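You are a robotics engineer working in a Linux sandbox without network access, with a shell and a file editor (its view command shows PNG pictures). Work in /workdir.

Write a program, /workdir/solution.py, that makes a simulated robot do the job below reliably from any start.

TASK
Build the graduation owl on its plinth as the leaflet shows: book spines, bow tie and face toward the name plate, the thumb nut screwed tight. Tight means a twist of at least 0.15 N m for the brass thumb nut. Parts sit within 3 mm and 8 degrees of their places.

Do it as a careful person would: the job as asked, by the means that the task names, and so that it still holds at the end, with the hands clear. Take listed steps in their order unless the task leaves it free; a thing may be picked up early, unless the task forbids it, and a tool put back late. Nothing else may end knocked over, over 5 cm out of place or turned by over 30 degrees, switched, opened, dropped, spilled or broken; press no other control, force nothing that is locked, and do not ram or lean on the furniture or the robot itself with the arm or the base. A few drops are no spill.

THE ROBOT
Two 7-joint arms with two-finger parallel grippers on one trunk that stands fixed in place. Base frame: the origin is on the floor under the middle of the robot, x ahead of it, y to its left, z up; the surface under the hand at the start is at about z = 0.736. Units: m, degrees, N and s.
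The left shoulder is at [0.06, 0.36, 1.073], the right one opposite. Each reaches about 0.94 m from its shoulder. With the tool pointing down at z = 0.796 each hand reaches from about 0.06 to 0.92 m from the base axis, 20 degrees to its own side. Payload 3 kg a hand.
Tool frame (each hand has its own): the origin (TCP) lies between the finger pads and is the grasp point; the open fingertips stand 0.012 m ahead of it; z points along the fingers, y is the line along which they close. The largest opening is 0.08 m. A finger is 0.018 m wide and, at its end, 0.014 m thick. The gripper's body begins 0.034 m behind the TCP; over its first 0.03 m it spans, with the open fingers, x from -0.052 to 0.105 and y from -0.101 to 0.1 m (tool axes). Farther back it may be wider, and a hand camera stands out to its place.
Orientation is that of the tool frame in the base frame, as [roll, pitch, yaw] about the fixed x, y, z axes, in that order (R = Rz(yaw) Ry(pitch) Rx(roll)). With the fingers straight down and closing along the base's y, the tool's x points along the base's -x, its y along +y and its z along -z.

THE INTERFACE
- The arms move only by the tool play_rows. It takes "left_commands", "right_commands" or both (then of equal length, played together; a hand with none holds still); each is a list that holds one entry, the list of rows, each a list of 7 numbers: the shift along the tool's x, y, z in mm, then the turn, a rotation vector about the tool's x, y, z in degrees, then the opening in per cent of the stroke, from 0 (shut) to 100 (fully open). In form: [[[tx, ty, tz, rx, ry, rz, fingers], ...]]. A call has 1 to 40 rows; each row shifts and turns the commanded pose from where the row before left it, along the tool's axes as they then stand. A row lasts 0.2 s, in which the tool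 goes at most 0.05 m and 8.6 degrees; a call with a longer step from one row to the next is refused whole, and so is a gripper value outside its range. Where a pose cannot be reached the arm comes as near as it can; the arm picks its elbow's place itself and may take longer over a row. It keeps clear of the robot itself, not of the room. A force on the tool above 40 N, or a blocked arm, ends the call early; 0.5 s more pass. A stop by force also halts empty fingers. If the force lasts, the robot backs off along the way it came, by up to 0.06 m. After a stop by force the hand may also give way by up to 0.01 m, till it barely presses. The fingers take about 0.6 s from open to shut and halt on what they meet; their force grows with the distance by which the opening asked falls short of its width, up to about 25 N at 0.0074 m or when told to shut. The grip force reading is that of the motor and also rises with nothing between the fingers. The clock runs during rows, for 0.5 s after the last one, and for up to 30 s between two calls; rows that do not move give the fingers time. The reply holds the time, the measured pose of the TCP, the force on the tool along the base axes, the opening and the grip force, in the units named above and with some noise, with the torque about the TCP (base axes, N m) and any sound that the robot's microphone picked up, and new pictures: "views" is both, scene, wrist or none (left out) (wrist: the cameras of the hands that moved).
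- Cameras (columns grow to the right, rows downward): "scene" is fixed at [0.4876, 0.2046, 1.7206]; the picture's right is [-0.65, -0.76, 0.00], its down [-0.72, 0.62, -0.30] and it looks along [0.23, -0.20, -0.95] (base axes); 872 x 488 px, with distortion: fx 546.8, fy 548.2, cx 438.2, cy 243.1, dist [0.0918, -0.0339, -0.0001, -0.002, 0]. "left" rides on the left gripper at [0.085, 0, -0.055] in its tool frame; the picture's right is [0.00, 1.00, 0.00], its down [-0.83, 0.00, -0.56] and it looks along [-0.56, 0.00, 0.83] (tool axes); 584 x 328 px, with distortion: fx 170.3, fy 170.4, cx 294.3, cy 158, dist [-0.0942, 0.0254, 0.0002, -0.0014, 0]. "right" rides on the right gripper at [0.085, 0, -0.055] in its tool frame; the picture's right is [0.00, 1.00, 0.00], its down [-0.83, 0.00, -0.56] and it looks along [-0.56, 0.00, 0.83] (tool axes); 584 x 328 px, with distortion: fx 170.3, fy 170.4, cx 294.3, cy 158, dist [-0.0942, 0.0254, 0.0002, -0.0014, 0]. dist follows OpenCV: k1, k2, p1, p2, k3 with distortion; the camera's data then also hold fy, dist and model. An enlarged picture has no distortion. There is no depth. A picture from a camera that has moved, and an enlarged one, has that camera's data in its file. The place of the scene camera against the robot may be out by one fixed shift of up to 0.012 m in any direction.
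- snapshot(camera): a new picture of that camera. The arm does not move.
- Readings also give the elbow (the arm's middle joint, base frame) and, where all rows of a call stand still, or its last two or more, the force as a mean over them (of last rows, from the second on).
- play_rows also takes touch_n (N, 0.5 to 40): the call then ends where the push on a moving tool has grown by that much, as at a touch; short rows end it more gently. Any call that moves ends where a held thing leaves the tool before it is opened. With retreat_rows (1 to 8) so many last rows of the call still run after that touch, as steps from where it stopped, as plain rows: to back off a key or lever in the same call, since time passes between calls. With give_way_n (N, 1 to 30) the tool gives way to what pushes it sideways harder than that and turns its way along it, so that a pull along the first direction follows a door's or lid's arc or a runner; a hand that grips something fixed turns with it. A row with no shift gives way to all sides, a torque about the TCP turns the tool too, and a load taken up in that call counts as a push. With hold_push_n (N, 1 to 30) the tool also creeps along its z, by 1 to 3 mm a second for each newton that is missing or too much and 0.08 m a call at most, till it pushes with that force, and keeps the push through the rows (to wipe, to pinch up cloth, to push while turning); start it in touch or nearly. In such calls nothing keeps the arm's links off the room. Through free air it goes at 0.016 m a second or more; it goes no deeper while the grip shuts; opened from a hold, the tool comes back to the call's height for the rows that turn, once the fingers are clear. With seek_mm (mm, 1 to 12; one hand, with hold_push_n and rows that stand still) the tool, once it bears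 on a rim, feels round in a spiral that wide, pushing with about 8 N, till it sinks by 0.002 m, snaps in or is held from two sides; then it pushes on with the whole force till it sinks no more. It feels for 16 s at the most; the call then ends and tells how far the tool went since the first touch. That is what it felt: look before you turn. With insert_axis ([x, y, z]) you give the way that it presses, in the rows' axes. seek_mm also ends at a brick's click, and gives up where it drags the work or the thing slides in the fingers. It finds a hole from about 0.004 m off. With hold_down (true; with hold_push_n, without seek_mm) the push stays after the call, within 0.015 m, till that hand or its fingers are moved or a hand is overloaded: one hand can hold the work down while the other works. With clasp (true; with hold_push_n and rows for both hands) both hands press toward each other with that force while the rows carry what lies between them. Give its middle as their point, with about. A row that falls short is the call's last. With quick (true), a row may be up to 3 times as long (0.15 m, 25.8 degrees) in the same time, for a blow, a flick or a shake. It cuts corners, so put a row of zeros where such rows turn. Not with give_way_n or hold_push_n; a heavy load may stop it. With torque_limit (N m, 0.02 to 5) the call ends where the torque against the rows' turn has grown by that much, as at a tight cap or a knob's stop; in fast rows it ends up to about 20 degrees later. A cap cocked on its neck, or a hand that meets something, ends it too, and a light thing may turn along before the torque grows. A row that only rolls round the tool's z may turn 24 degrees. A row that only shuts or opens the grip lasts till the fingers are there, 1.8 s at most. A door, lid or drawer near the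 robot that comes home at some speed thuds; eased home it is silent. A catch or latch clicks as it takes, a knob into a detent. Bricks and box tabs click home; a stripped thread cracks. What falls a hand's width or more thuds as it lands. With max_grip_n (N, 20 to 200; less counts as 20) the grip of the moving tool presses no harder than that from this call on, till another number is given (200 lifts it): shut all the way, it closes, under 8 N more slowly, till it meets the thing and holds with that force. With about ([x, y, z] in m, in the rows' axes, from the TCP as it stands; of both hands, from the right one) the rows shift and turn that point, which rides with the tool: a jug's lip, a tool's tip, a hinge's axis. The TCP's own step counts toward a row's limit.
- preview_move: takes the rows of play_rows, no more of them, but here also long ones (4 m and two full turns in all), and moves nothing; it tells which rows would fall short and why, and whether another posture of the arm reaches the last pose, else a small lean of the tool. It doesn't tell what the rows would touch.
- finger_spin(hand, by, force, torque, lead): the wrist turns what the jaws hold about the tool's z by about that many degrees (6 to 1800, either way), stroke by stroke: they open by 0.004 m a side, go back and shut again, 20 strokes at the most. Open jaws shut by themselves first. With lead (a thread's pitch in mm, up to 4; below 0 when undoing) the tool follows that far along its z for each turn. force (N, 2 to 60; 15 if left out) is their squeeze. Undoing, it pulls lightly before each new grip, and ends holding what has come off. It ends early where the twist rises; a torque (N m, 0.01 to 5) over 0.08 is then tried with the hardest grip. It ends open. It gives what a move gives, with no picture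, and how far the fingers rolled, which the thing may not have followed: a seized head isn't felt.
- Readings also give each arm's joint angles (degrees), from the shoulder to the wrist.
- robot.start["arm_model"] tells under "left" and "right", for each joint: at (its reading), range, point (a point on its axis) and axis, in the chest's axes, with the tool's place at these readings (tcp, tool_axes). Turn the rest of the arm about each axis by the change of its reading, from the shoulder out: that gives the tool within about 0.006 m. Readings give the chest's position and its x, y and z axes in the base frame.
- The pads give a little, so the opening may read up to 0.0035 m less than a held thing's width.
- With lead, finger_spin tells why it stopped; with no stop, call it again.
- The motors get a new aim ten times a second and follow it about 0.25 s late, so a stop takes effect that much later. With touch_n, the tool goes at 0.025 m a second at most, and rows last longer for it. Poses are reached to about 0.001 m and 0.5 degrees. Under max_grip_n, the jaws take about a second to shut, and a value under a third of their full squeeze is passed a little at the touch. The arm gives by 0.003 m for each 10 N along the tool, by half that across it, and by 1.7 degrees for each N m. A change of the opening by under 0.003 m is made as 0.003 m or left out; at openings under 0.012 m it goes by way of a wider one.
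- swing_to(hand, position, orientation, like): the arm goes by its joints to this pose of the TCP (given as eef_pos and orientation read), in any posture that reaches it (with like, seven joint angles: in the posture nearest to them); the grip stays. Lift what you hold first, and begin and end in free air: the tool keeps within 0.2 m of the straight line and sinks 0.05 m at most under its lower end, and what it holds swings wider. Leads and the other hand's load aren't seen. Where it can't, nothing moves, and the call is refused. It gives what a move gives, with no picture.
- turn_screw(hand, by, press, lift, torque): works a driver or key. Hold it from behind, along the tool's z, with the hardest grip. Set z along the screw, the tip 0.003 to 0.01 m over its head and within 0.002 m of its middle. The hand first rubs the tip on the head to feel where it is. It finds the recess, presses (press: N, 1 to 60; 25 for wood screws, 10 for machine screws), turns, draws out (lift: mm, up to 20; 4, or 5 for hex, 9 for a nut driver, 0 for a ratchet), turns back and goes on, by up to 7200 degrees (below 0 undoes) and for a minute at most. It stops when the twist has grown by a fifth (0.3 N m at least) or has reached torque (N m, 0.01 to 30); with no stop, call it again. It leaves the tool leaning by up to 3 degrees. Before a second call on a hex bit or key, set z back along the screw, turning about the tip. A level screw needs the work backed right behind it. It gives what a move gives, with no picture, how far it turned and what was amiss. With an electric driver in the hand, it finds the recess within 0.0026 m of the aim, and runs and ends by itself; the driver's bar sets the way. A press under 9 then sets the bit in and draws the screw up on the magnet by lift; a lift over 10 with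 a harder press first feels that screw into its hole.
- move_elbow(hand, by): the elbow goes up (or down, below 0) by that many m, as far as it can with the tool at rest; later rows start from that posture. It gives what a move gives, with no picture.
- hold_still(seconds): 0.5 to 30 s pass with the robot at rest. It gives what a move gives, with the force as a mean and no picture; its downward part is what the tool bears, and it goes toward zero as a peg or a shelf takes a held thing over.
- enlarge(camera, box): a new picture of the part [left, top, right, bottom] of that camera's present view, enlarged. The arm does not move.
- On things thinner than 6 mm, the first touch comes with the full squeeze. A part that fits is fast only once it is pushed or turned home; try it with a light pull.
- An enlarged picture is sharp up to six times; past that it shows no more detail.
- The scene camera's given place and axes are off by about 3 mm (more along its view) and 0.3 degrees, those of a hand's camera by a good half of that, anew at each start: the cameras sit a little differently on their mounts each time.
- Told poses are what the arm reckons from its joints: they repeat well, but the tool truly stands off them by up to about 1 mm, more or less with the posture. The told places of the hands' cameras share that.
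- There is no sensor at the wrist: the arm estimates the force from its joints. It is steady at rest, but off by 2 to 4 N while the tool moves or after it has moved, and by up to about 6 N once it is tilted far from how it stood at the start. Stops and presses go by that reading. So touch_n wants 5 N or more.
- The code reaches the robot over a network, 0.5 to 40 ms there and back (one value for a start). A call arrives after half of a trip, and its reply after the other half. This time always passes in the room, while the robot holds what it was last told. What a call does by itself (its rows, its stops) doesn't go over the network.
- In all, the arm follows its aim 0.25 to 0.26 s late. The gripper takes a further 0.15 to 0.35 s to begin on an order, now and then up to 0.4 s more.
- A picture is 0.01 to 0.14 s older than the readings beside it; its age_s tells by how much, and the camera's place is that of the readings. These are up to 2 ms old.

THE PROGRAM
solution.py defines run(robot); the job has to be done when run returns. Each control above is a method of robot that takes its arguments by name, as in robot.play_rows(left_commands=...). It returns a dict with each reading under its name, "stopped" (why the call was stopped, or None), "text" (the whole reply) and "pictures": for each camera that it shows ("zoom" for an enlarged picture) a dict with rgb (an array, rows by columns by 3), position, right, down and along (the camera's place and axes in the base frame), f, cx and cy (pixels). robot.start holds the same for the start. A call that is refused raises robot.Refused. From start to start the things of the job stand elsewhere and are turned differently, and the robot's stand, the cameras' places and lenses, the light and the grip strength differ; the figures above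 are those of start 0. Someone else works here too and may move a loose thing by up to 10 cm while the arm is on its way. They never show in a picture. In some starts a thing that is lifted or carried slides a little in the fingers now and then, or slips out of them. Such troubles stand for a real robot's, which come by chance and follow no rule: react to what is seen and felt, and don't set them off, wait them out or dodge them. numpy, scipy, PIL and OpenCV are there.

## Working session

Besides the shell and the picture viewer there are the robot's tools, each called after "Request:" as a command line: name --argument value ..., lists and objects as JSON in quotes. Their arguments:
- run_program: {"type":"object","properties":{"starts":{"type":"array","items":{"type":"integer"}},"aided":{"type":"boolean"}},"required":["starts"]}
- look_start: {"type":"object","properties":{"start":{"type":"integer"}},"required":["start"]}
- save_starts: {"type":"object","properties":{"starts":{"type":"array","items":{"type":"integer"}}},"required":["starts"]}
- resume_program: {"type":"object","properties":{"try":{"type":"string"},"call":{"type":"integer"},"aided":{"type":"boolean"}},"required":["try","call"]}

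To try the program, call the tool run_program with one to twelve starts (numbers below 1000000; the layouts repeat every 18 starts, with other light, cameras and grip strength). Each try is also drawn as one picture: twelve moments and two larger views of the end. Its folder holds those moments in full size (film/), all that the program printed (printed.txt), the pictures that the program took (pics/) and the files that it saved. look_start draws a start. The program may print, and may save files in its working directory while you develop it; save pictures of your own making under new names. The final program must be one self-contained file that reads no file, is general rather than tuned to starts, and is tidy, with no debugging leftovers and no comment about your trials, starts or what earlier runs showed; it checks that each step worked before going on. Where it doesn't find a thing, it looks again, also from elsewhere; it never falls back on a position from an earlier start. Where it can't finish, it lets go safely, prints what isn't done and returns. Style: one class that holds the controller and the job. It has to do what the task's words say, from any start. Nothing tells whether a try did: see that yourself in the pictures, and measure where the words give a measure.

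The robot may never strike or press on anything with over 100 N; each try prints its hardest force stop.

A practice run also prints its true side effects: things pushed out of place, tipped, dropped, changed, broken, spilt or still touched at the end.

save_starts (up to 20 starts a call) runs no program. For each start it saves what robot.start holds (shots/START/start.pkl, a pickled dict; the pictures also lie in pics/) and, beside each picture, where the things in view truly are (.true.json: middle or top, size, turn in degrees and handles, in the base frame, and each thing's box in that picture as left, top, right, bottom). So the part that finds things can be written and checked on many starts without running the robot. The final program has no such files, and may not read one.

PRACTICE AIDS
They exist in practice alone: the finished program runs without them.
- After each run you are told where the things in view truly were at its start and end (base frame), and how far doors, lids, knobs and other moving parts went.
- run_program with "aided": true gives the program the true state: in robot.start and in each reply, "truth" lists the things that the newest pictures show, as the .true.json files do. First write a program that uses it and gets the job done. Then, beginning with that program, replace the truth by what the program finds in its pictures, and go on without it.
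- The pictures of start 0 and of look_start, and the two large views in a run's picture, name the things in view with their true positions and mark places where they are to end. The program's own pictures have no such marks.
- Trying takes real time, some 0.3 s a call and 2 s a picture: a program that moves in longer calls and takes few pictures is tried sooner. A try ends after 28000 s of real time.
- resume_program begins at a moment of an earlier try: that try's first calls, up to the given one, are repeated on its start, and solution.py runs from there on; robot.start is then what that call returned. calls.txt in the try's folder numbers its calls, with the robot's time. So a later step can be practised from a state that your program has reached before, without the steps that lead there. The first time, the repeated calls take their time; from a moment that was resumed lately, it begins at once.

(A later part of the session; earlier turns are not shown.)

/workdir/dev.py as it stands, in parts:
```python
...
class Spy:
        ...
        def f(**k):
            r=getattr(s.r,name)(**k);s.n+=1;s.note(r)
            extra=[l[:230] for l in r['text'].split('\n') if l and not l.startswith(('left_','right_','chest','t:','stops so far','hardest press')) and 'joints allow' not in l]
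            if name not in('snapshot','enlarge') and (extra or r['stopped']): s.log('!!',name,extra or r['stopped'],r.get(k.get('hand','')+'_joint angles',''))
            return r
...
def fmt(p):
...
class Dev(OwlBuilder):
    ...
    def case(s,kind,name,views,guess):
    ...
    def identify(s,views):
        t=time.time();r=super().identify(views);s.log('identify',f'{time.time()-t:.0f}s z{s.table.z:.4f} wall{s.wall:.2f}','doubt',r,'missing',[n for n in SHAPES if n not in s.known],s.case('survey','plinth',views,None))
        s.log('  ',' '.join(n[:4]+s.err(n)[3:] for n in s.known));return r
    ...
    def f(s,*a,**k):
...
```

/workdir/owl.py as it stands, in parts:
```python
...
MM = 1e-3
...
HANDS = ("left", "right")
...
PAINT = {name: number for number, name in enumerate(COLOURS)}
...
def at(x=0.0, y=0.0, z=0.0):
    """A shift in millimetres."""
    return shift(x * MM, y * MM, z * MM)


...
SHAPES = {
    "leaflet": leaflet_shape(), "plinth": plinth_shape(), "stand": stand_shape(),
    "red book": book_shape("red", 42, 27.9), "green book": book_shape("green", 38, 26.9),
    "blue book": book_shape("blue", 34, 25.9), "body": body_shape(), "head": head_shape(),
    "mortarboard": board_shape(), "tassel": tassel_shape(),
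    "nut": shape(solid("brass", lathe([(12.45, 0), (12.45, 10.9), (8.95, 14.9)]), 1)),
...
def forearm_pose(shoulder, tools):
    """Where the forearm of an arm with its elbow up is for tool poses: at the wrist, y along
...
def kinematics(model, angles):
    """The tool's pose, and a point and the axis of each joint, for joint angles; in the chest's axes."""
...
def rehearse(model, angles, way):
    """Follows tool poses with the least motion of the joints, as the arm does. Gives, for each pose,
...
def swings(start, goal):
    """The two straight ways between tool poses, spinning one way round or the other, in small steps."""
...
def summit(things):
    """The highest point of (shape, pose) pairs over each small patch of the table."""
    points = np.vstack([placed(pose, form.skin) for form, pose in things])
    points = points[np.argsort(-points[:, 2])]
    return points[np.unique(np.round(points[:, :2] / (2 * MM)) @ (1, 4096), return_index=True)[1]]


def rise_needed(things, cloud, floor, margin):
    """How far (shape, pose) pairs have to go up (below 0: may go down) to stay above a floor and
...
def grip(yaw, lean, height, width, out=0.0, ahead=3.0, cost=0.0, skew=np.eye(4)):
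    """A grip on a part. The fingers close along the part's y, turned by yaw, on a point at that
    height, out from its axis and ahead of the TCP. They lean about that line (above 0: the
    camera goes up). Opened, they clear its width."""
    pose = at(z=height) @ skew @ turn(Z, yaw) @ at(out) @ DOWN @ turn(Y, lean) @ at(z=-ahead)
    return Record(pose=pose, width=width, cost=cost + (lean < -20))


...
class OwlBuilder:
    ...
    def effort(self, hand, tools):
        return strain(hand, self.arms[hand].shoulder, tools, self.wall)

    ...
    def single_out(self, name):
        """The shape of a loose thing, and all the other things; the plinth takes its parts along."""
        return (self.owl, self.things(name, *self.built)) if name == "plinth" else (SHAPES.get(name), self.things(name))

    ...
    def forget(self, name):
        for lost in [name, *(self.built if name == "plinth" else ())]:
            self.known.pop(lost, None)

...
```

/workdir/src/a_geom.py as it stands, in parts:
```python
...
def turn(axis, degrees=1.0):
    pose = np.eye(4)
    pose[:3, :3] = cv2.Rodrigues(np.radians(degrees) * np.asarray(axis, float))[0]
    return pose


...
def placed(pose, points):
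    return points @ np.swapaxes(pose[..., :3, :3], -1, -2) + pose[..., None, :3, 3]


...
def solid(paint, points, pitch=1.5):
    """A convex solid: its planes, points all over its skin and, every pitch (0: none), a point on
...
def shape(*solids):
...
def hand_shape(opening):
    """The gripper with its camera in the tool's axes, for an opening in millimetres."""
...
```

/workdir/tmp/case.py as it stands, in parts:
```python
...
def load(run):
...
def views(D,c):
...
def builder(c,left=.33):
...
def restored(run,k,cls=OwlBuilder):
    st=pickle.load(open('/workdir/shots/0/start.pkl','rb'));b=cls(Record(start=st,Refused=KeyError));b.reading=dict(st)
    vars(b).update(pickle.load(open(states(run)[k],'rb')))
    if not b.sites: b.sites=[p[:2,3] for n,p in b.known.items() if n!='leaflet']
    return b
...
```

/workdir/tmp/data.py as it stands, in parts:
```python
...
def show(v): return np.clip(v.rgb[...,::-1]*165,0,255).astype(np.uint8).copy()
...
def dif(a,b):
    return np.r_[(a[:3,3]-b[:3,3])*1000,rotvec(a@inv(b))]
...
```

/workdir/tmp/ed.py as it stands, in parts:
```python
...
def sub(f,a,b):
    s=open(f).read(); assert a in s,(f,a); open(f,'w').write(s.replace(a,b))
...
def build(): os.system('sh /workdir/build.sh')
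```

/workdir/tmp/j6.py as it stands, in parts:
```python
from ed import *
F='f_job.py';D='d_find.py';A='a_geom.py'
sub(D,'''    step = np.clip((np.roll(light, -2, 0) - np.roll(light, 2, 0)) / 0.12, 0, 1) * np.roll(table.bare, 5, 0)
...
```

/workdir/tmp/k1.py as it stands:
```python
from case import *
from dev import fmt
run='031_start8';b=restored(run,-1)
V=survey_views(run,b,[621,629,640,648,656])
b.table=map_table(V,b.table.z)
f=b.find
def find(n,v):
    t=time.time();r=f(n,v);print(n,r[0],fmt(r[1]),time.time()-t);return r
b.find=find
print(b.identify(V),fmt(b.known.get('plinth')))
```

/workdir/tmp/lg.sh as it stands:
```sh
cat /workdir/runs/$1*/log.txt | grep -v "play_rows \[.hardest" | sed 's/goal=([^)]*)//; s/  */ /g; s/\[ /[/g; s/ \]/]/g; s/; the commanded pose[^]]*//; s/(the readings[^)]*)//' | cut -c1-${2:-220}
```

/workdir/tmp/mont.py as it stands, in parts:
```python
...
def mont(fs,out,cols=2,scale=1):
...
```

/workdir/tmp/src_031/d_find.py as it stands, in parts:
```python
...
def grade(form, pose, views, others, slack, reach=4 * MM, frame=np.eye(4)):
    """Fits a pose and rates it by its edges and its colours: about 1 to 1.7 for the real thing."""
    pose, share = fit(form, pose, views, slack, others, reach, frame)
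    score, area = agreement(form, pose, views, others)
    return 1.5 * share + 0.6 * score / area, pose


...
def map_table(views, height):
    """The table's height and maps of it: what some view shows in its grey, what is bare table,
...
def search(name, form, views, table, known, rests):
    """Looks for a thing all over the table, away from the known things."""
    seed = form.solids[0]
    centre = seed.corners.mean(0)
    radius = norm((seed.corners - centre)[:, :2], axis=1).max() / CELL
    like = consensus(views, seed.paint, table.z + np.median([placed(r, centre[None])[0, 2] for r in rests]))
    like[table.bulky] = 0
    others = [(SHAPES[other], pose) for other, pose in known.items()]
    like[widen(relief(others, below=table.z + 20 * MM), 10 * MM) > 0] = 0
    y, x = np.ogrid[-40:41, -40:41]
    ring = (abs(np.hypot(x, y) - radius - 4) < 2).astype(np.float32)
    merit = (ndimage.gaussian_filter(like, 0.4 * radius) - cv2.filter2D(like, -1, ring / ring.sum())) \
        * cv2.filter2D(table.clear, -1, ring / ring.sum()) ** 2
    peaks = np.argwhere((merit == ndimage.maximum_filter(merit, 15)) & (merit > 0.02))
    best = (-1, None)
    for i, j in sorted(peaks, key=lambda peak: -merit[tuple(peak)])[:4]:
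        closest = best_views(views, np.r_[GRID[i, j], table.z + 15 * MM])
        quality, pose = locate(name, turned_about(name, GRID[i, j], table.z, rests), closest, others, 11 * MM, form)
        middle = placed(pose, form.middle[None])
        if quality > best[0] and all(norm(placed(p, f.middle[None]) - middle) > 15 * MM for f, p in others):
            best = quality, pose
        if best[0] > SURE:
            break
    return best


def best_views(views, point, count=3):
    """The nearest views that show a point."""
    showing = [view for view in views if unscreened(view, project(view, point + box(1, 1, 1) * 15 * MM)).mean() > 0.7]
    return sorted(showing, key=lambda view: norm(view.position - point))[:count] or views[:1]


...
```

```bash
cd /workdir/tmp && cat > k5.py <<'EOF'
from ed import *
sub('d_find.py','''    like[table.bulky] = 0
''','''    like[table.bulky] = 0
    if form is not SHAPES[name]:  # the plinth, hidden under its parts
        like = 1 - table.clear
''')
build()
EOF
python k5.py; python k1.py; cat > k6.py <<'EOF'
from case import *
from dev import fmt
for run in sys.argv[1:]:
    D=load(run)
    for c in D['cases']:
        if c['kind']=='survey' and c['built']:
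            V=views(D,c);b=builder(c);b.table=map_table(V,c['z']);p0=b.known['plinth'];form,O=b.single_out('plinth')
            q0=grade(form,p0,best_views(V,p0[:3,3]),O,(3,3,.01,.01,.01,5))[0]
            b.forget('plinth');t=time.time();q,p=b.find('plinth',V)
            print(run,c['k'],len(c['built']),f'{q0:.2f} {q:.2f}',p is not None and dif(p,p0),f'{time.time()-t:.0f}s',flush=True)
EOF
export OMP_NUM_THREADS=1; python k6.py 031_start1 031_start2 031_start7 & python k6.py 031_start8 026_start5 026_start7 026_start12 026_start2; wait
```

```text
[] (659.7,365.9,744.7 y45.0 t0.0)
031_start1 18 1 1.31 1.37 [ 0.1  0.1 -1.2  0.2  0.2  0.1] 0s
031_start8 29 2 0.91 0.94 [ 0.2 -0.  -1.3 -0.2  0.3 -0.1] 1s
031_start2 50 4 0.98 1.00 [ 0.1 -0.1 -0.5 -0.2 -0.   0. ] 1s
031_start8 99 4 0.81 0.83 [ 0.3  0.7 -0.9  0.3  0.1  0.2] 1s
031_start2 65 5 0.41 -1.00 False 1s
026_start7 51 5 0.98 0.99 [-1.6 -0.3  1.6 -0.   0.8  0.3] 2s
031_start2 95 8 0.96 -1.00 False 2s
026_start7 53 5 0.98 0.99 [-1.7 -0.4  1.7 -0.   0.8  0.4] 1s
031_start2 102 8 0.96 -1.00 False 2s
026_start7 57 5 0.96 0.97 [-1.5 -0.3  1.6 -0.1  0.7  0.1] 1s
031_start2 105 8 0.41 -1.00 False 2s
026_start7 89 8 0.90 0.90 [-0.4 -0.   0.8  0.   0.2 -0.1] 2s
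026_start7 91 8 0.91 0.93 [-0.7 -0.   0.8  0.1  0.1  0.1] 2s
026_start7 93 8 0.89 0.93 [-0.6 -0.   0.9  0.1  0.  -0. ] 2s
026_start7 95 8 0.91 0.92 [-0.5  0.1  0.9  0.1  0.  -0.1] 2s
026_start7 97 8 0.90 0.95 [-0.6  0.1  0.7  0.1  0.1 -0.2] 2s
026_start7 99 8 0.89 0.92 [-0.6 -0.1  0.9  0.1  0.  -0.1] 2sTraceback (most recent call last):
  File "/workdir/tmp/k6.py", line 4, in <module>
    D=load(run)
  File "/workdir/tmp/case.py", line 5, in load
    D=pickle.load(open(d+'/cases.pkl','rb'));D['by']={c['k']:c for c in D['cases']}
                  ~~~~^^^^^^^^^^^^^^^^^^^^^
FileNotFoundError: [Errno 2] No such file or directory: '/workdir/runs/026_start12/cases.pkl'
```

```bash
cd /workdir/tmp && cat > k7.py <<'EOF'
from case import *
from dev import fmt
D=load('031_start2');c=D['by'][95]
V=views(D,c);b=builder(c);b.table=map_table(V,c['z']);p0=b.known['plinth'];form,O=b.single_out('plinth')
im=cv2.cvtColor(np.uint8(b.table.clear*255),cv2.COLOR_GRAY2BGR)
mont([im]+[cv2.resize(show(v),None,fx=.45,fy=.45) for v in V],'m.jpg',3)
EOF
python k7.py
```

```text
(no output)
```

View /workdir/tmp/m.jpg

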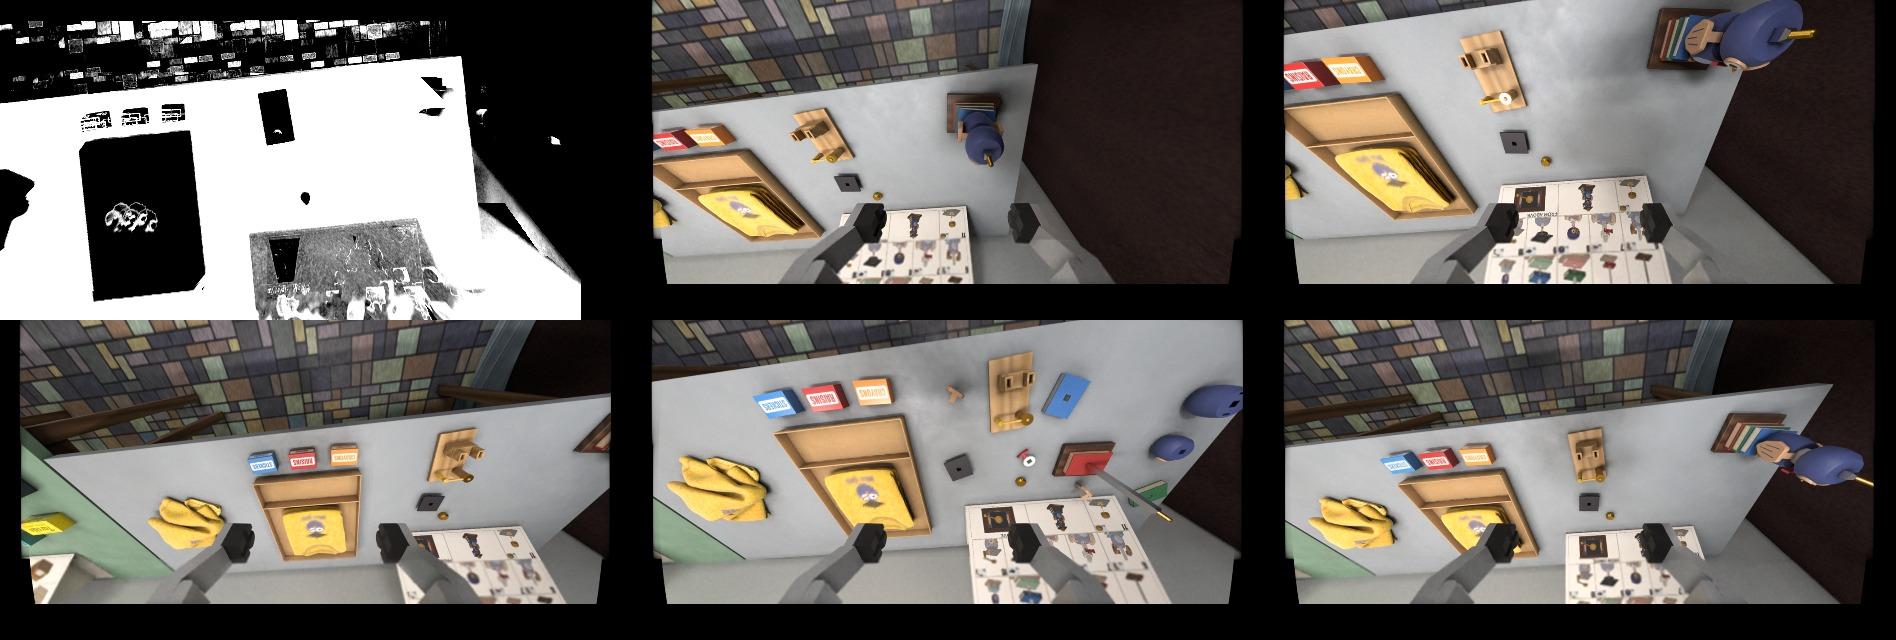

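```bash
cd /workdir/tmp && cat > k6.py <<'EOF'
import case
from case import *
from dev import fmt
case.pano=lambda *a:None
def joined2(things,f):
    return shape(*[solid(list(PAINT)[piece.paint], placed(pose, piece.corners) / MM, f(n) * bool(len(piece.rim))) for n, pose in things for piece in SHAPES[n].solids])
for run in sys.argv[1:]:
    D=load(run)
    for c in D['cases']:
        if c['kind']=='survey' and c['built']:
            V=views(D,c);b=builder(c);p0=b.known['plinth'];form,O=b.single_out('plinth');T=[('plinth',np.eye(4)),*b.built.items()]
            F=[form,joined2(T,lambda n:3*('book' not in n)),joined2(T,lambda n:12 if 'book' in n else 3)]
            print(run,c['k'],len(c['built']),[[round(float(grade(f,p,best_views(V,p0[:3,3]),O,(3,3,.01,.01,.01,5))[0]),2) for p in(p0,p0@turn(Z,25),p0@turn(Z,180),at(-20)@p0)] for f in F],flush=True)
EOF
export OMP_NUM_THREADS=1; python k6.py 031_start1 031_start2 031_start7 & python k6.py 031_start8 026_start7; wait
```

```text
031_start1 18 1 [[1.28, 1.27, 1.11, 0.3], [1.34, 1.28, 1.2, 0.42], [1.29, 1.22, 1.14, 0.33]]
031_start8 29 2 [[0.88, 0.62, 0.75, -0.03], [1.17, 1.07, 1.0, 0.08], [1.04, 0.94, 0.9, -0.01]]
031_start2 50 4 [[0.9, 0.35, 0.84, -0.0], [1.17, 0.5, 1.01, 0.03], [1.05, 0.41, 0.94, 0.05]]
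031_start8 99 4 [[0.68, 0.36, 0.43, -0.01], [0.98, 0.65, 0.66, 0.05], [0.86, 0.46, 0.57, 0.03]]
031_start2 65 5 [[0.82, 0.26, 0.54, 0.01], [1.0, 0.39, 0.62, 0.03], [0.94, 0.33, 0.6, 0.01]]
026_start7 51 5 [[0.97, 0.39, 0.52, -0.0], [1.08, 0.45, 0.65, -0.04], [1.04, 0.39, 0.6, 0.01]]
031_start2 95 8 [[0.88, 0.35, 0.67, -0.02], [1.05, 0.41, 0.77, 0.01], [0.97, 0.4, 0.74, 0.0]]
026_start7 53 5 [[0.96, 0.4, 0.52, 0.02], [1.08, 0.47, 0.65, -0.03], [1.07, 0.44, 0.6, 0.07]]
026_start7 57 5 [[0.94, 0.36, 0.5, -0.01], [1.07, 0.48, 0.63, -0.06], [1.06, 0.39, 0.58, 0.01]]
031_start2 102 8 [[0.88, 0.32, 0.66, -0.01], [1.03, 0.39, 0.75, 0.02], [0.96, 0.4, 0.73, 0.01]]
031_start2 105 8 [[0.88, 0.34, 0.67, 0.01], [1.06, 0.41, 0.75, 0.04], [0.99, 0.39, 0.74, 0.01]]
026_start7 89 8 [[0.91, 0.25, 0.54, -0.0], [0.94, 0.33, 0.69, -0.07], [0.94, 0.29, 0.64, -0.09]]
026_start7 91 8 [[0.89, 0.3, 0.54, -0.13], [0.97, 0.35, 0.66, -0.06], [0.94, 0.31, 0.6, -0.06]]
026_start7 93 8 [[0.89, 0.33, 0.54, -0.11], [0.99, 0.32, 0.68, -0.04], [0.94, 0.31, 0.63, -0.04]]
026_start7 95 8 [[0.91, 0.28, 0.55, -0.11], [0.96, 0.37, 0.69, -0.06], [0.94, 0.35, 0.64, -0.08]]
026_start7 97 8 [[0.9, 0.3, 0.57, -0.05], [0.98, 0.37, 0.68, -0.03], [0.96, 0.32, 0.64, -0.04]]
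026_start7 99 8 [[0.92, 0.3, 0.55, -0.13], [0.97, 0.36, 0.68, -0.06], [0.93, 0.26, 0.63, -0.06]]
```

```bash
cd /workdir/tmp && cat > k8.py <<'EOF'
from case import *
from dev import fmt
np.set_printoptions(precision=3)
b=restored('031_start8',-1)
for h in HANDS:
    m=b.arms[h].model
    for ang in (np.array(m['at']),np.array([55.3, 75.9, -41.9, 69.3, 3.0, 19.1, -114.0]))[:1+(h=='left')]:
        tool,P,A=kinematics(m,ang);tool=b.chest@tool;P=placed(b.chest,P)
        F=forearm_pose(b.arms[h].shoulder,tool)
        print(h,fmt(tool),'\nreal',P[4],P[5],A[4],A[5],'\nmodel',F[:3,3],F[:3,2],F[:3,1])
        if ang[0]>50:
            for way in swings(b.chest@kinematics(m,np.array(m['at']))[0],at(z=100)@tool):
                W=inv(b.chest)@[*way[::2],at(z=50)@tool,tool];miss,spare,el=rehearse(m,m['at'],W);print(miss[-1],spare[-1],placed(b.chest,el)[-1],P[3])
            print(m['range'],b.effort(h,tool))
EOF
python k8.py
```

```text
left (555.8,209.1,1079.4 y180.0 t180.0) 
real [0.472 0.234 1.286] [0.472 0.234 1.286] [-0.845  0.25   0.472] [ 0.284  0.959 -0.   ] 
model [0.472 0.235 1.287] [ 0.843 -0.257 -0.472] [ 0.291  0.957 -0.   ]
left (806.7,6.4,779.8 y18.7 t136.5) 
real [0.621 0.034 0.904] [0.621 0.034 0.904] [-0.805  0.066  0.589] [0.504 0.6   0.622] 
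model [0.627 0.04  0.911] [ 0.613 -0.346 -0.71 ] [0.751 0.534 0.388]
6.964599906390477e-05 [137.199  32.677 162.713  58.351  98.103  65.751 126.757] [0.347 0.213 1.124] [0.288 0.127 1.09 ]
6.38625873138951e-05 [ 116.448   28.353  133.144   62.498  142.118   53.528 -141.047] [0.308 0.151 1.111] [0.288 0.127 1.09 ]
[[-164.0, 164.0], [-99.0, 99.0], [-164.0, 164.0], [6.0, 174.0], [-164.0, 164.0], [-33.0, 179.0], [-209.0, 119.0]] 0.41319200329746436
right (610.7,-280.4,1021.6 y-180.0 t180.0) 
real [ 0.524 -0.293  1.229] [ 0.524 -0.293  1.229] [ 0.81   0.12  -0.574] [-0.148  0.989 -0.001] 
model [ 0.524 -0.293  1.229] [ 0.811  0.117 -0.574] [-0.144  0.99  -0.001]
```

```bash
cd /workdir/tmp && sh lg.sh 031_start8 230 | awk '$1>=257 && $1<=290 || $1>=477 && $1<=490 || $1>=511 && $1<=546' | grep -v "plan plinth\|move_elbow"
```

```text
 257 354 BRING_IN_REACH done [202, 170, 173, 52, 164, 54, 169, 152, 60, 168, 66]
 257 354 ADD wing
 257 354 plan wing -> cost=9.30 hand=left grip=grip(z[-0.3 -0.2 -0.9] x[-1. 0.1 0.3] at[1.2 1. 33.1]) last=True 1s
 260 359 measure wing #50 q1.59 (667.8,79.0,744.8 y-87.8 t0.2) moved [1. 2. 0.2 0.2 0.1 -1.] err[-0.5 0.7 -0.9 y0 T0]
 262 361 measure wing #51 q1.60 (668.0,79.1,745.3 y-87.9 t0.2) moved [0.2 0.1 0.6 0. -0.1 -0.] err[-0.3 0.8 -0.3 y0 T0]
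 267 368 grasp True #52 q1.61 moved [0.3 0.6 -0.9 -0.5 0.5 -0.4] (669.0,78.8,765.0 y-87.8 t0.8) err[-0.5 0.4 -0.6 y0 T1] op34.1
 267 368 plan wing -> cost=21.91 hand=left grip=grip(z[-0.3 -0.3 -0.9] x[-1. 0.1 0.3] at[0.5 0.7 32.7]) last=False 2s
 267 368 PUT_DOWN (598.6,-36.1,759.1 y-96.5 t0.0)
 271 374 measure stand #53 q1.51 (633.3,-5.7,745.6 y-97.1 t0.1) moved [1.2 1.5 0.8 0. 0. -0.6] err[-0.7 0.2 0.6 y-0 T0]
 272 374 grasp True #54 q1.50 moved [-0.1 0.1 -0.3 -0.1 0.1 -0.1] (633.0,-36.6,797.1 y-96.6 t0.2) err[-0.3 0.1 0.5 y0 T0] op34.1
 274 376 grasp True #55 q1.31 moved [0.1 -0.3 0.5 0.1 0.1 0.] (599.0,-33.4,783.7 y-97.1 t0.3) err[-1.2 0.2 0.1 y-0 T0] op34.1
 276 379 lower 6 -> 6.15 2s
 277 379 grasp True #56 q0.89 moved [0. -0. 0. -0.2 -0.1 0.] (599.5,-34.5,766.1 y-97.1 t0.2) err[-0.6 0.3 -0.5 y-0 T1] op34.1
 278 381 lower 0.00 -> 0.43 2s
 280 384 plan wing -> cost=12.96 hand=left grip=grip(z[-0.3 -0.2 -0.9] x[-1. 0.1 0.3] at[1.2 1. 33.1]) last=True 1s
 283 386 measure wing #57 q0.91 (601.1,-31.0,759.5 y-96.4 t4.9) moved [1.6 3.3 -0.5 4.6 -1.6 0.6] err[-0.8 0.8 0.3 y1 T5]
 285 389 measure wing #58 q0.93 (601.1,-30.8,759.9 y-96.6 t5.4) moved [-0. 0.3 0.4 0.5 0. -0.2] err[-0.8 0.9 0.7 y0 T5]
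 290 396 grasp True #59 q1.32 moved [-0.4 -0.2 0.6 -0.3 0.2 0.3] (601.1,-31.0,779.0 y-97.0 t5.9) err[-0.9 0.5 -0.1 y-0 T6] op34.1
 290 396 plan wing -> cost=24.83 hand=left grip=grip(z[-0.3 -0.3 -0.9] x[-1. 0.1 0.3] at[0.9 1.6 33.9]) last=False 2s
 290 396 PUT_DOWN (607.5,30.2,760.0 y82.9 t0.1)
 477 630 BRING_IN_REACH done [89, 49, 145, 162, 46, 143, 49, 50, 51, 160, 142]
 477 630 plan wing -> cost=2.49 hand=left grip=grip(z[-0.7 0. -0.7] x[0.7 -0. -0.7] at[4.7 -0. 32.4]) last=True 0s
 480 636 measure wing #104 q1.48 (603.5,27.5,758.2 y83.1 t5.5) moved [2. -2.3 -2. -5.5 0.2 -3.3] err[-0.1 1.0 -0.9 y-1 T5]
 482 638 measure wing #105 q1.20 (603.5,27.9,758.6 y83.4 t5.6) moved [-0.1 0.3 0.3 -0.1 -0. 0.4] err[-0.1 1.4 -0.5 y-1 T5]
 487 645 grasp True #106 q1.15 moved [-0. -0.1 0.2 -0.2 -0.4 -0.2] (603.3,27.5,778.5 y83.7 t6.0) err[-0.3 1.2 -0.5 y-0 T5] op34.8
 487 645 plan wing -> cost=0.18 hand=left grip=grip(z[-0.7 0. -0.7] x[0.7 -0. -0.7] at[4.9 -0.2 32.6]) last=True 0s
 487 645 MOUNT (683.0,388.0,815.1 y45.0 t0.0)
 511 673 measure wing #114 q1.26 (683.6,387.4,814.9 y44.3 t2.0) moved [-0.7 -0.6 -0.3 -1.2 1.5 -0.] err[0.3 0.2 -0.6 y-1 T4]
 511 673 ADD second wing
 511 673 plan second wing -> cost=9.66 hand=left grip=grip(z[-0.3 0.2 -0.9] x[-1. -0.1 0.3] at[1.2 -1. 33.1]) last=True 1s
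 514 679 measure second wing #115 q1.60 (738.6,-71.9,744.2 y174.8 t0.2) moved [1.4 0.7 -0.3 0.1 -0.1 1.1] err[-0.7 0.4 -1.4 y-0 T0]
 516 682 measure second wing #116 q1.58 (738.8,-71.9,744.7 y174.9 t0.3) moved [0.1 0. 0.4 0.1 -0. 0.1] err[-0.5 0.4 -1.0 y-0 T0]
 521 689 grasp True #117 q1.62 moved [0.1 -0.4 -0.8 0.5 0. -0.3] (738.2,-71.3,766.0 y175.3 t0.4) err[-0.9 0.1 -0.7 y0 T0] op33.9
 521 689 plan second wing -> cost=13.61 hand=left grip=grip(z[-0.3 0.3 -0.9] x[-1. -0.1 0.3] at[1.1 -0.5 32.2]) last=False 1s
 521 689 PUT_DOWN (602.2,29.7,760.2 y84.0 t0.2)
 526 702 measure stand #118 q1.54 (629.8,-6.0,745.8 y-96.5 t0.2) moved [1.2 -0.2 0.1 -0. 0.1 -0.5] err[-1.1 -1.0 0.8 y-1 T0]
 527 702 grasp True #119 q1.48 moved [0.1 0.6 0.3 -0.4 0.3 0.1] (653.0,59.9,794.0 y83.9 t0.5) err[-0.6 0.3 0.4 y-0 T0] op33.9
 529 704 grasp True #120 q1.38 moved [0. -0.3 -0.2 0.3 -0.1 -0.1] (604.2,29.6,784.4 y83.6 t0.3) err[-0.5 -0.2 -0.3 y1 T1] op33.9
 531 707 lower 6 -> 6.54 2s
 532 707 grasp True #121 q1.30 moved [0.1 0. 0.2 -0.3 0. 0.1] (603.8,29.3,766.6 y83.4 t0.5) err[-0.8 -0.5 0.0 y0 T0] op33.9
 533 708 lower 0.00 -> -0.14 1s
 535 711 plan second wing -> cost=4.41 hand=left grip=grip(z[-0.8 0. -0.6] x[-0.6 0. 0.8] at[5.2 0. 31.8]) last=True 0s
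 538 714 measure second wing #122 q1.38 (602.8,26.7,759.6 y83.3 t5.4) moved [-0.9 -3. -0.7 -5.3 0.8 -0.2] err[-0.5 0.1 0.5 y-1 T5]
 540 716 measure second wing #123 q1.34 (602.9,26.5,758.7 y83.2 t5.7) moved [0.1 -0.1 -0.9 -0.3 0.1 -0.1] err[-0.4 0.1 -0.4 y-1 T5]
 545 724 grasp True #124 q1.36 moved [1.1 -0.9 0.2 -0. 0.4 0.6] (603.0,26.6,779.0 y82.8 t6.1) err[-0.6 -0.7 1.0 y-0 T5] op34.8
 545 724 plan second wing -> cost=2.53 hand=left grip=grip(z[-0.8 0. -0.6] x[-0.6 -0. 0.8] at[5.4 -0.1 31.]) last=True 0s
 545 724 MOUNT (637.0,342.0,815.1 y-135.0 t0.0)
```

```bash
cd /workdir/tmp && cat > k9.py <<'EOF'
from case import *
name='second wing'
before = list(OWL)[:list(OWL).index(name)]
cloud = summit([(SHAPES["plinth"], np.eye(4))] + [(SHAPES[part], OWL[part]) for part in before])
def fall(tool,w,m,f): return max(0,rise_needed([(PALM,tool)],cloud,0,m*MM),*(rise_needed([(hand_shape(o),tool)],cloud,0,f*MM) for o in(w,w+12)))/MM
skews = [np.eye(4)] + [turn(axis, 15) for axis in (X, Z)]
for yaw,out in((0,2),(180,-2)):
  for lean in range(-114,121,12):
    r=[[round(float(fall(OWL[name]@grip(yaw,lean,29.4,36,out*(abs(lean)>30),4,0,sk).pose,w,m,f)),1) for w,m,f in((34,3,1),(36,10,1),(36,9,3))] for sk in skews]
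    if np.min(r)<20: print(yaw,lean,r)
EOF
python k9.py
```

```text
0 6 [[8.0, 15.2, 17.9], [14.4, 14.4, 22.3], [22.2, 22.2, 24.2]]
0 18 [[3.5, 10.5, 15.5], [12.3, 12.3, 25.1], [20.4, 20.4, 22.5]]
0 30 [[5.1, 11.7, 18.1], [15.2, 9.0, 22.6], [18.7, 18.7, 21.0]]
0 42 [[0.0, 2.4, 9.4], [0.0, 0.0, 13.5], [15.4, 15.4, 18.1]]
0 54 [[0.0, 0.0, 6.2], [0.0, 0.0, 10.2], [12.8, 12.8, 16.2]]
0 66 [[0.0, 0.0, 0.0], [0.0, 0.0, 3.7], [9.1, 6.3, 14.0]]
0 78 [[0.0, 0.0, 0.0], [0.0, 0.0, 0.0], [4.1, 4.1, 15.3]]
0 90 [[0.0, 0.0, 0.0], [0.0, 0.0, 0.0], [12.7, 12.7, 20.7]]
0 102 [[1.0, 8.0, 7.0], [0.0, 4.8, 8.5], [16.7, 16.7, 24.4]]
180 -90 [[14.2, 21.2, 20.2], [14.0, 21.0, 20.0], [14.2, 21.2, 20.7]]
180 -78 [[0.0, 3.4, 2.4], [0.0, 3.8, 2.8], [4.1, 4.1, 15.3]]
180 -66 [[0.0, 0.0, 0.0], [0.0, 0.0, 3.7], [9.1, 6.3, 14.0]]
180 -54 [[0.0, 0.0, 6.2], [0.0, 0.0, 10.2], [12.8, 12.8, 16.2]]
180 -42 [[0.0, 0.0, 9.4], [0.0, 0.0, 13.5], [15.4, 15.4, 18.1]]
180 -30 [[5.1, 16.3, 18.1], [15.2, 15.0, 22.6], [18.7, 34.0, 32.8]]
```

```bash
cd /workdir && for r in runs/*/; do if grep -q "slipped out\|left the tool" $r/log.txt 2>/dev/null; then echo "== $r"; sh tmp/lg.sh $(basename $r)/ 190 | grep -A2 "left the tool" | grep -v "^--" | cut -c1-170| head -9; fi; done; ls runs/*/log.txt | wc -l
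```

```text
== runs/013_start11/
== runs/015_start11/
== runs/026_start1/
== runs/027_start5/
== runs/031_start1/
== runs/031_start2/
57cat: '/workdir/runs/013_start11/*/log.txt': No such file or directory
cat: '/workdir/runs/015_start11/*/log.txt': No such file or directory
cat: '/workdir/runs/026_start1/*/log.txt': No such file or directory
cat: '/workdir/runs/027_start5/*/log.txt': No such file or directory
cat: '/workdir/runs/031_start1/*/log.txt': No such file or directory
cat: '/workdir/runs/031_start2/*/log.txt': No such file or directory
```

```bash
cd /workdir && for r in 013_start11 015_start11 026_start1 027_start5 031_start1 031_start2; do echo "== $r"; grep -B3 -A8 "left the tool\|slipped out" runs/$r/log.txt | sed 's/  */ /g' | grep -v "move_elbow\|RECOVER\|hardest press" | cut -c1-260 | head -14; done
```

```text
== 013_start11
 93 121 grasp False #13 q1.60 moved [-0. -0.2 -1.4 -0.7 -0.2 0.1] (622.1,242.3,767.2 y-30.4 t0.8) err[-0.0 1.2 0.1 y-0 T0] op53.3
 93 121 plan green book .. -> cost=22.62 hand=left grip=grip(z[-0. -0. -1.] x[-1. -0. 0.] at[30.6 0.1 12.7]) goal=(643.7,-79.9,777.1 y179.3 t0.2) last=True 0s
 93 121 MOUNT (643.7,-79.9,777.1 y179.3 t0.2)
 94 123 !! play_rows ['stopped in row 6 (left hand): the held thing left the tool; the commanded pose is now the measured one'] 
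 94 123 follow FAILED left (632.0,176.3,825.4 y122.0 t180.0) aim (561.0,-49.6,976.8 y-0.5 t179.1) [29.3, 30.8, -11.5, 115.7, 10.3, 34.5, -47.0] [0.1, -2.7, -0.4]
 94 123 RAISED RuntimeError('the left hand did not get there (stopped in row 6 (left hand): the held thing left the tool; the commanded pose is now the measured one)') ['mount:1465', 'insert:1445', 'sight:1286', 'travel:1027', 'reach:976']
 96 126 SURVEY green book
 138 148 identify 2s z0.7452 wall0.55 doubt [] missing [] #14 q1.12
 138 148 leaf plin[-1.6 -0.4 0.6 y0 T0] stan[-0.9 -0.9 -1.8 y-0 T0] blue[-0.9 -0.5 -1.7 y0 T0] body[-1.0 0.5 -1.7 y-0 T0] head[-0.6 -1.4 -1.7 y3 T0] mort[-0.3 -0.4 -1.7 y-0 T0] tass[-0.9 -0.7 -1.5 y-1 T0] nut[-0.2 -1.0 -1.3 y6 T0] coll[-0.4 -1.6 -1.7 y-0 T0] w
 138 148 ADD green book
 138 148 plan green book .. -> cost=8.22 hand=left grip=grip(z[ 0. 0. -1.] x[-1. 0. -0.] at[ 0. 0. 14.5]) goal=(660.0,75.0,745.3 y180.0 t0.0) last=False 1s
 142 159 measure green book #15 q1.66 (627.8,217.0,746.3 y-49.9 t0.1) moved [ 1.1 1. 1.1 -0.1 -0.1 -0.1] err[-0.2 1.0 -0.7 y0 T0]
== 015_start11
 90 110 grasp True #12 q1.97 moved [ 0.5 0.2 0.5 -0.6 -0.1 0.1] (620.9,241.8,766.7 y-30.6 t0.6) err[-0.2 0.8 0.7 y0 T0] op53.3
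 90 110 plan green book -> cost=10.51 hand=left grip=grip(z[-0.3 -0. -0.9] x[-0.9 -0. 0.3] at[31.8 -0.1 17.3]) goal=(632.5,235.0,747.2 y90.0 t0.0) last=False 1s
 90 110 PUT_DOWN (632.5,235.0,747.2 y90.0 t0.0)
 91 113 !! play_rows ['stopped in row 9 (left hand): the held thing left the tool; the commanded pose is now the measured one'] 
 91 113 follow FAILED left (641.7,242.2,788.7 y-161.5 t169.6) aim (632.6,266.8,778.5 y-90.0 t159.9) [32.9, 39.9, -23.4, 107.6, 26.3, 47.8, 11.7] [-2.2, -1.0, 2.7]
 91 113 RAISED RuntimeError('the left hand did not get there (stopped in row 9 (left hand): the held thing left the tool; the commanded pose is now the measured one)') ['put_down:1479', 'hover:1462', 'travel:1049', 'reach:993']
 92 115 SURVEY green book
 124 128 identify 1s z0.7472 wall0.55 doubt [] missing [] #13 q1.22
 124 128 leaf plin[-1.9 1.0 0.6 y1 T0] stan[-1.8 0.5 0.2 y-1 T0] gree[-94.0 -218.6 265.4 y6 T0] blue[-1.0 -0.4 0.2 y0 T0] body[-1.4 0.2 0.2 y-0 T0] head[-0.8 -1.3 0.2 y3 T0] mort[-0.4 -0.4 0.2 y-0 T0] tass[-1.6 -0.0 -0.7 y-1 T0] nut[-0.6 -0.9 0.6 y5 T0] coll[-
 124 128 ADD green book
 124 128 plan green book -> cost=9.61 hand=left grip=grip(z[-0.3 -0. -0.9] x[-0.9 -0. 0.3] at[31.8 -0.1 17.3]) goal=(597.5,27.5,747.2 y30.0 t0.0) last=False 1s
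 124 128 PUT_DOWN (597.5,27.5,747.2 y30.0 t0.0)
 125 134 grasp FAIL #14 q0.00 moved [0. 0. 0. 0. 0. 0.] (597.9,26.9,761.1 y29.9 t0.2) err[-20.1 -212.1 14.1 y36 T0] op0.0
--
== 026_start1
 493 627 grasp True #73 q1.46 moved [-0.7 0.2 0. -0.2 -0.1 0.3] (632.7,-245.3,757.0 y-156.7 t0.1) err[-0.2 0.5 -0.0 y0 T0] op25.6
 493 627 plan collar -> cost=0.99 hand=right grip=grip(z[-0. 0.7 -0.7] x[-0. 0.7 0.7] at[ 0.3 -2. 19. ]) goal=(762.0,-5.6,851.7 y-94.1 t0.1) last=True 0s
 493 627 MOUNT (762.0,-5.6,851.7 y-94.1 t0.1)
 494 630 !! play_rows ['stopped in row 6 (right hand): the held thing left the tool; the commanded pose is now the measured one'] 
 494 630 RAISED RuntimeError('the collar has slipped out of the hand') ['mount:1708', 'insert:1624', 'sight:1390', 'travel:1090', 'reach:1033', 'follow:1029']
 496 633 SURVEY collar
 540 670 identify 3s z0.7372 wall0.55 doubt [] missing [] #74 q1.21
 540 670 leaf plin[-2.1 -0.3 1.2 y-0 T0] stan[-0.8 -0.5 0.2 y0 T0] red [-1.7 -0.4 0.7 y-0 T0] gree[-1.7 -0.4 0.7 y-0 T0] blue[-0.7 -0.4 0.7 y-0 T0] body[-0.3 0.5 0.8 y0 T0] head[-1.3 -0.6 0.3 y3 T0] mort[-1.1 -1.0 0.3 y-0 T0] tass[-1.3 -0.8 -0.3 y0 T0] nut[-1.
 540 670 ADD collar
 540 670 plan collar -> cost=inf 0s
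 540 670 BRING_IN_REACH collar head tassel mortarboard nut
== 027_start5
 18 1015 follow FAILED left (783.5,170.8,938.1 y81.3 t179.9) aim [4.0, 45.3, 15.7, 71.9, -12.3, 64.4, -78.2] [-3.1, 1.1, 1.2]
 18 1015 nip_up left -> 0.03 25s
 21 1019 follow_owl left -> 2.40 12s col0 hea-1 mor-1 tas-20 nut36 h97 err[6.8 -3.2 -1.2 y1 T1] (779.2,172.6,938.1 y81.3 t180.0)
 25 1026 !! play_rows ['stopped in row 8 (left hand): the held thing left the tool; the commanded pose is now the measured one'] 
 27 1029 follow FAILED left (779.5,168.7,943.1 y81.4 t179.8) aim [3.6, 44.1, 16.1, 73.4, -12.1, 64.0, -77.9] [-1.8, -0.6, 2.3]
 27 1029 nip_up left -> -0.14 24s
 30 1032 follow_owl left -> 25.73 11s col0 hea0 mor-1 tas-20 nut37 h97 err[18.7 -16.0 -6.2 y35 T6] (779.1,174.1,937.8 y81.4 t179.8)
 35 1040 follow FAILED left (778.9,174.5,937.2 y81.5 t179.8) aim [3.2, 44.0, 16.0, 74.5, -12.5, 63.0, -77.9] [0.7, 1.1, 1.2]
 35 1040 nip_up left -> 0.10 27s
 38 1044 follow_owl left -> 11.60 10s col0 hea-1 mor-1 tas-20 nut40 h97 err[30.4 -14.9 -5.2 y54 T7] (775.2,172.8,937.8 y81.4 t179.7)
 43 1053 follow FAILED left (774.7,172.4,939.1 y81.6 t180.0) aim [3.1, 43.2, 16.3, 75.7, -12.5, 62.9, -77.5] [-0.4, 0.2, 2.3]
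 43 1053 nip_up left -> -0.03 21s
== 031_start1
 155 196 grasp True #17 q1.58 moved [-0.4 0.3 0.2 0.3 -0.1 0. ] (629.7,39.8,756.8 y-136.9 t0.7) err[-0.3 -0.1 -0.2 y0 T1] op53.3
 155 196 plan green book -> cost=7.96 hand=left grip=grip(z[ 0.3 -0. -0.9] x[0.9 0. 0.3] at[-0.2 -0.1 16.8]) goal=(622.5,162.5,737.2 y90.0 t0.0) last=False 1s
 155 196 PUT_DOWN (622.5,162.5,737.2 y90.0 t0.0)
 156 201 !! play_rows ['stopped in row 20 (left hand): the held thing left the tool; the commanded pose is now the measured one'] 
 156 201 RAISED RuntimeError('the green book has slipped out of the hand') ['put_down:1615', 'hover:1597', 'travel:1132', 'reach:1075', 'follow:1071']
 158 204 SURVEY green book
 199 224 identify 2s z0.7371 wall0.55 doubt [] missing [] #18 q1.17
 199 224 leaf plin[-1.4 -0.3 0.9 y-1 T0] stan[-0.8 -0.6 0.2 y0 T0] red [-0.9 -0.6 0.4 y0 T0] blue[-1.0 -1.1 0.2 y-0 T0] body[-0.9 -1.0 0.2 y-0 T0] head[-1.0 -0.7 0.2 y0 T0] mort[-1.0 -1.3 0.2 y-1 T0] tass[-1.5 -0.8 -0.1 y0 T0] nut[-1.3 -1.3 0.6 y-3 T0] coll[-1
 199 224 ADD green book
 199 224 plan green book -> cost=7.92 hand=left grip=grip(z[ 0.3 -0. -0.9] x[ 0.9 -0. 0.3] at[-31. 0. 17.]) goal=(620.0,127.5,737.2 y90.0 t0.0) last=False 2s
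 203 236 measure green book #19 q1.79 (625.1,134.8,736.6 y119.0 t0.0) moved [ 0.8 0.7 -0.6 -0. 0. 0.1] err[-0.9 -0.2 -0.4 y-0 T0]
 205 238 measure green book #20 q1.77 (625.3,134.8,736.7 y119.0 t0.2) moved [ 0.2 0. 0.1 -0.1 -0. 0. ] err[-0.7 -0.2 -0.3 y-0 T0]
== 031_start2
 71 77 measure plinth #6 q1.74 (776.0,243.6,740.0 y92.9 t0.3) moved [ 0.4 2. -0.5 0.2 0.2 0.1] err[0.7 0.3 -0.5 y-0 T0]
 72 77 grasp True #7 q1.62 moved [ 0.2 0.1 0.4 -0. 0. 0. ] (702.2,199.6,967.5 y92.7 t0.1) err[-0.8 0.6 0.5 y-0 T0] op55.4
 74 80 grasp True #8 q1.45 moved [-0.3 0. -0.3 -0. 0.1 -0. ] (776.1,244.0,947.2 y93.0 t0.3) err[0.1 -0.0 0.2 y-0 T0] op55.4
 76 83 !! play_rows ['heard: thud', 'stopped in row 2 (left hand): the held thing left the tool; the commanded pose is now the measured one'] 
 76 83 RAISED RuntimeError('the red book has slipped out of the hand') ['lower:1592', 'follow:1071']
 78 86 SURVEY red book
 119 106 identify 2s z0.7405 wall0.75 doubt ['plinth'] missing [] #9 q1.26
 119 106 leaf stan[-0.2 -1.1 -0.5 y0 T0] gree[-0.5 -2.7 -0.5 y0 T0] blue[0.0 -0.6 -0.5 y0 T0] body[0.1 -0.5 -0.5 y-0 T0] head[0.5 -0.6 -0.5 y2 T0] mort[-0.8 -1.5 -0.5 y0 T0] tass[-0.9 -0.7 0.6 y0 T0] nut[0.4 -1.4 -0.1 y5 T0] coll[0.4 -0.4 -0.5 y-1 T0] wing[0.1
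 124 120 examine plinth #10 q1.30 (776.5,241.5,740.5 y92.6 t0.0) err[0.9 -1.5 -0.0 y-0 T0]
 124 120 ADD red book
 124 120 ADD green book
 124 120 plan green book -> cost=3.74 hand=left grip=grip(z[-0.5 0. -0.8] x[ 0.8 -0. -0.5] at[31. -0. 17.7]) goal=(776.5,241.5,770.5 y92.6 t0.0) last=True 0s
```

```bash
cd /workdir/tmp && cat > k10.py <<'EOF'
from case import *
np.set_printoptions(precision=2)
for n in SEATS:
    print(n,len(GRIPS[n]),[(r[2,:3].round(2).tolist()) for r in RESTS[n]],[round(s.volume*1e9) for s in SHAPES[n].solids])
EOF
python k10.py
```

```text
red book 124 [[0.0, 0.0, 1.0], [-0.0, 0.0, -1.0], [-0.0, 1.0, 0.0], [-0.0, -1.0, 0.0], [-1.0, 0.0, 0.0], [1.0, 0.0, 0.0]] [9374, 9374, 2722, 50155, 1830]
green book 248 [[0.0, 0.0, 1.0], [-0.0, 0.0, -1.0], [-0.0, 1.0, 0.0], [-0.0, -1.0, 0.0], [-1.0, 0.0, 0.0], [1.0, 0.0, 0.0]] [8178, 8178, 2462, 43450, 1830]
blue book 248 [[0.0, 0.0, 1.0], [-0.0, 0.0, -1.0], [-0.0, 1.0, 0.0], [-0.0, -1.0, 0.0], [-1.0, 0.0, 0.0], [1.0, 0.0, 0.0]] [7045, 7045, 2203, 37128, 1830]
body 432 [[0.0, 0.0, 1.0], [-0.03, 1.0, -0.01], [0.88, 0.47, 0.07], [-0.88, 0.47, 0.07], [0.56, 0.82, -0.08], [-0.56, 0.82, -0.08], [-0.99, -0.1, 0.07], [0.99, -0.1, 0.07], [-0.77, -0.63, 0.07], [0.77, -0.63, 0.07], [-0.29, -0.95, 0.07], [0.29, -0.95, 0.07], [-0.0, 0.0, -1.0]] [107597, 4372, 5920, 405, 405, 78, 78]
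wing 284 [[0.0, 0.0, 1.0], [-1.0, 0.0, 0.0], [0.91, 0.0, 0.42], [0.68, -0.7, 0.22], [0.68, 0.7, 0.22], [-0.0, -0.95, 0.3], [-0.0, 0.95, 0.3], [-0.0, 0.96, -0.28], [-0.0, -0.96, -0.28], [-0.0, 0.0, -1.0], [0.21, 0.52, -0.83], [0.21, -0.52, -0.83]] [8297, 367, 400]
second wing 284 [[0.0, 0.0, 1.0], [-1.0, 0.0, 0.0], [0.91, 0.0, 0.42], [0.68, -0.7, 0.22], [0.68, 0.7, 0.22], [-0.0, -0.95, 0.3], [-0.0, 0.95, 0.3], [-0.0, 0.96, -0.28], [-0.0, -0.96, -0.28], [-0.0, 0.0, -1.0], [0.21, 0.52, -0.83], [0.21, -0.52, -0.83]] [8297, 367, 400]
collar 358 [[0.0, 0.0, 1.0], [-0.0, 0.0, -1.0], [1.0, -0.02, 0.0], [-1.0, -0.02, 0.0], [0.29, -0.96, 0.0], [-0.29, -0.96, 0.0], [-0.0, 1.0, 0.0]] [455, 1375, 6928, 342, 342]
head 256 [[0.0, 0.0, 1.0], [-0.0, 0.0, -1.0], [0.33, 0.61, 0.72], [-0.33, 0.61, 0.72], [0.96, 0.29, 0.01], [-0.96, 0.29, 0.01], [0.67, 0.2, 0.72], [-0.67, 0.2, 0.72], [-0.0, 0.7, -0.72], [-0.69, 0.57, 0.44], [0.69, 0.57, 0.44], [0.96, -0.29, 0.01], [-0.96, -0.29, 0.01], [-0.63, 0.43, -0.64], [0.63, 0.43, -0.64], [0.5, 0.87, -0.02], [-0.5, 0.87, -0.02], [0.76, -0.08, -0.64], [-0.76, -0.08, -0.64], [-0.63, -0.77, 0.01], [0.63, -0.77, 0.01], [0.1, -1.0, 0.01], [-0.28, -0.92, 0.26], [-0.49, -0.59, -0.64], [0.49, -0.59, -0.64], [-0.0, 0.96, -0.26]] [81790, 4557, 2956, 2956, 75]
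mortarboard 168 [[0.0, 0.0, 1.0], [-0.0, 0.0, -1.0]] [12455, 12756, 1830]
tassel 308 [[0.0, 0.0, 1.0], [-0.1, -0.99, 0.0], [-0.1, 0.99, 0.0], [-0.01, -0.0, -1.0], [-0.12, 0.57, -0.82], [-0.12, -0.57, -0.82], [0.45, 0.06, 0.89], [0.4, -0.4, 0.83]] [2016, 229, 396, 492, 1656]
nut 626 [[0.0, 0.0, 1.0], [-0.0, 0.0, -1.0], [-0.38, -0.92, 0.0], [-0.92, 0.38, 0.0], [0.61, -0.79, 0.0], [0.38, 0.92, -0.0], [0.92, 0.38, 0.0], [-0.38, 0.92, -0.0], [0.13, -0.99, -0.0], [-0.92, -0.38, 0.0], [0.99, -0.13, 0.0]] [6682]
```

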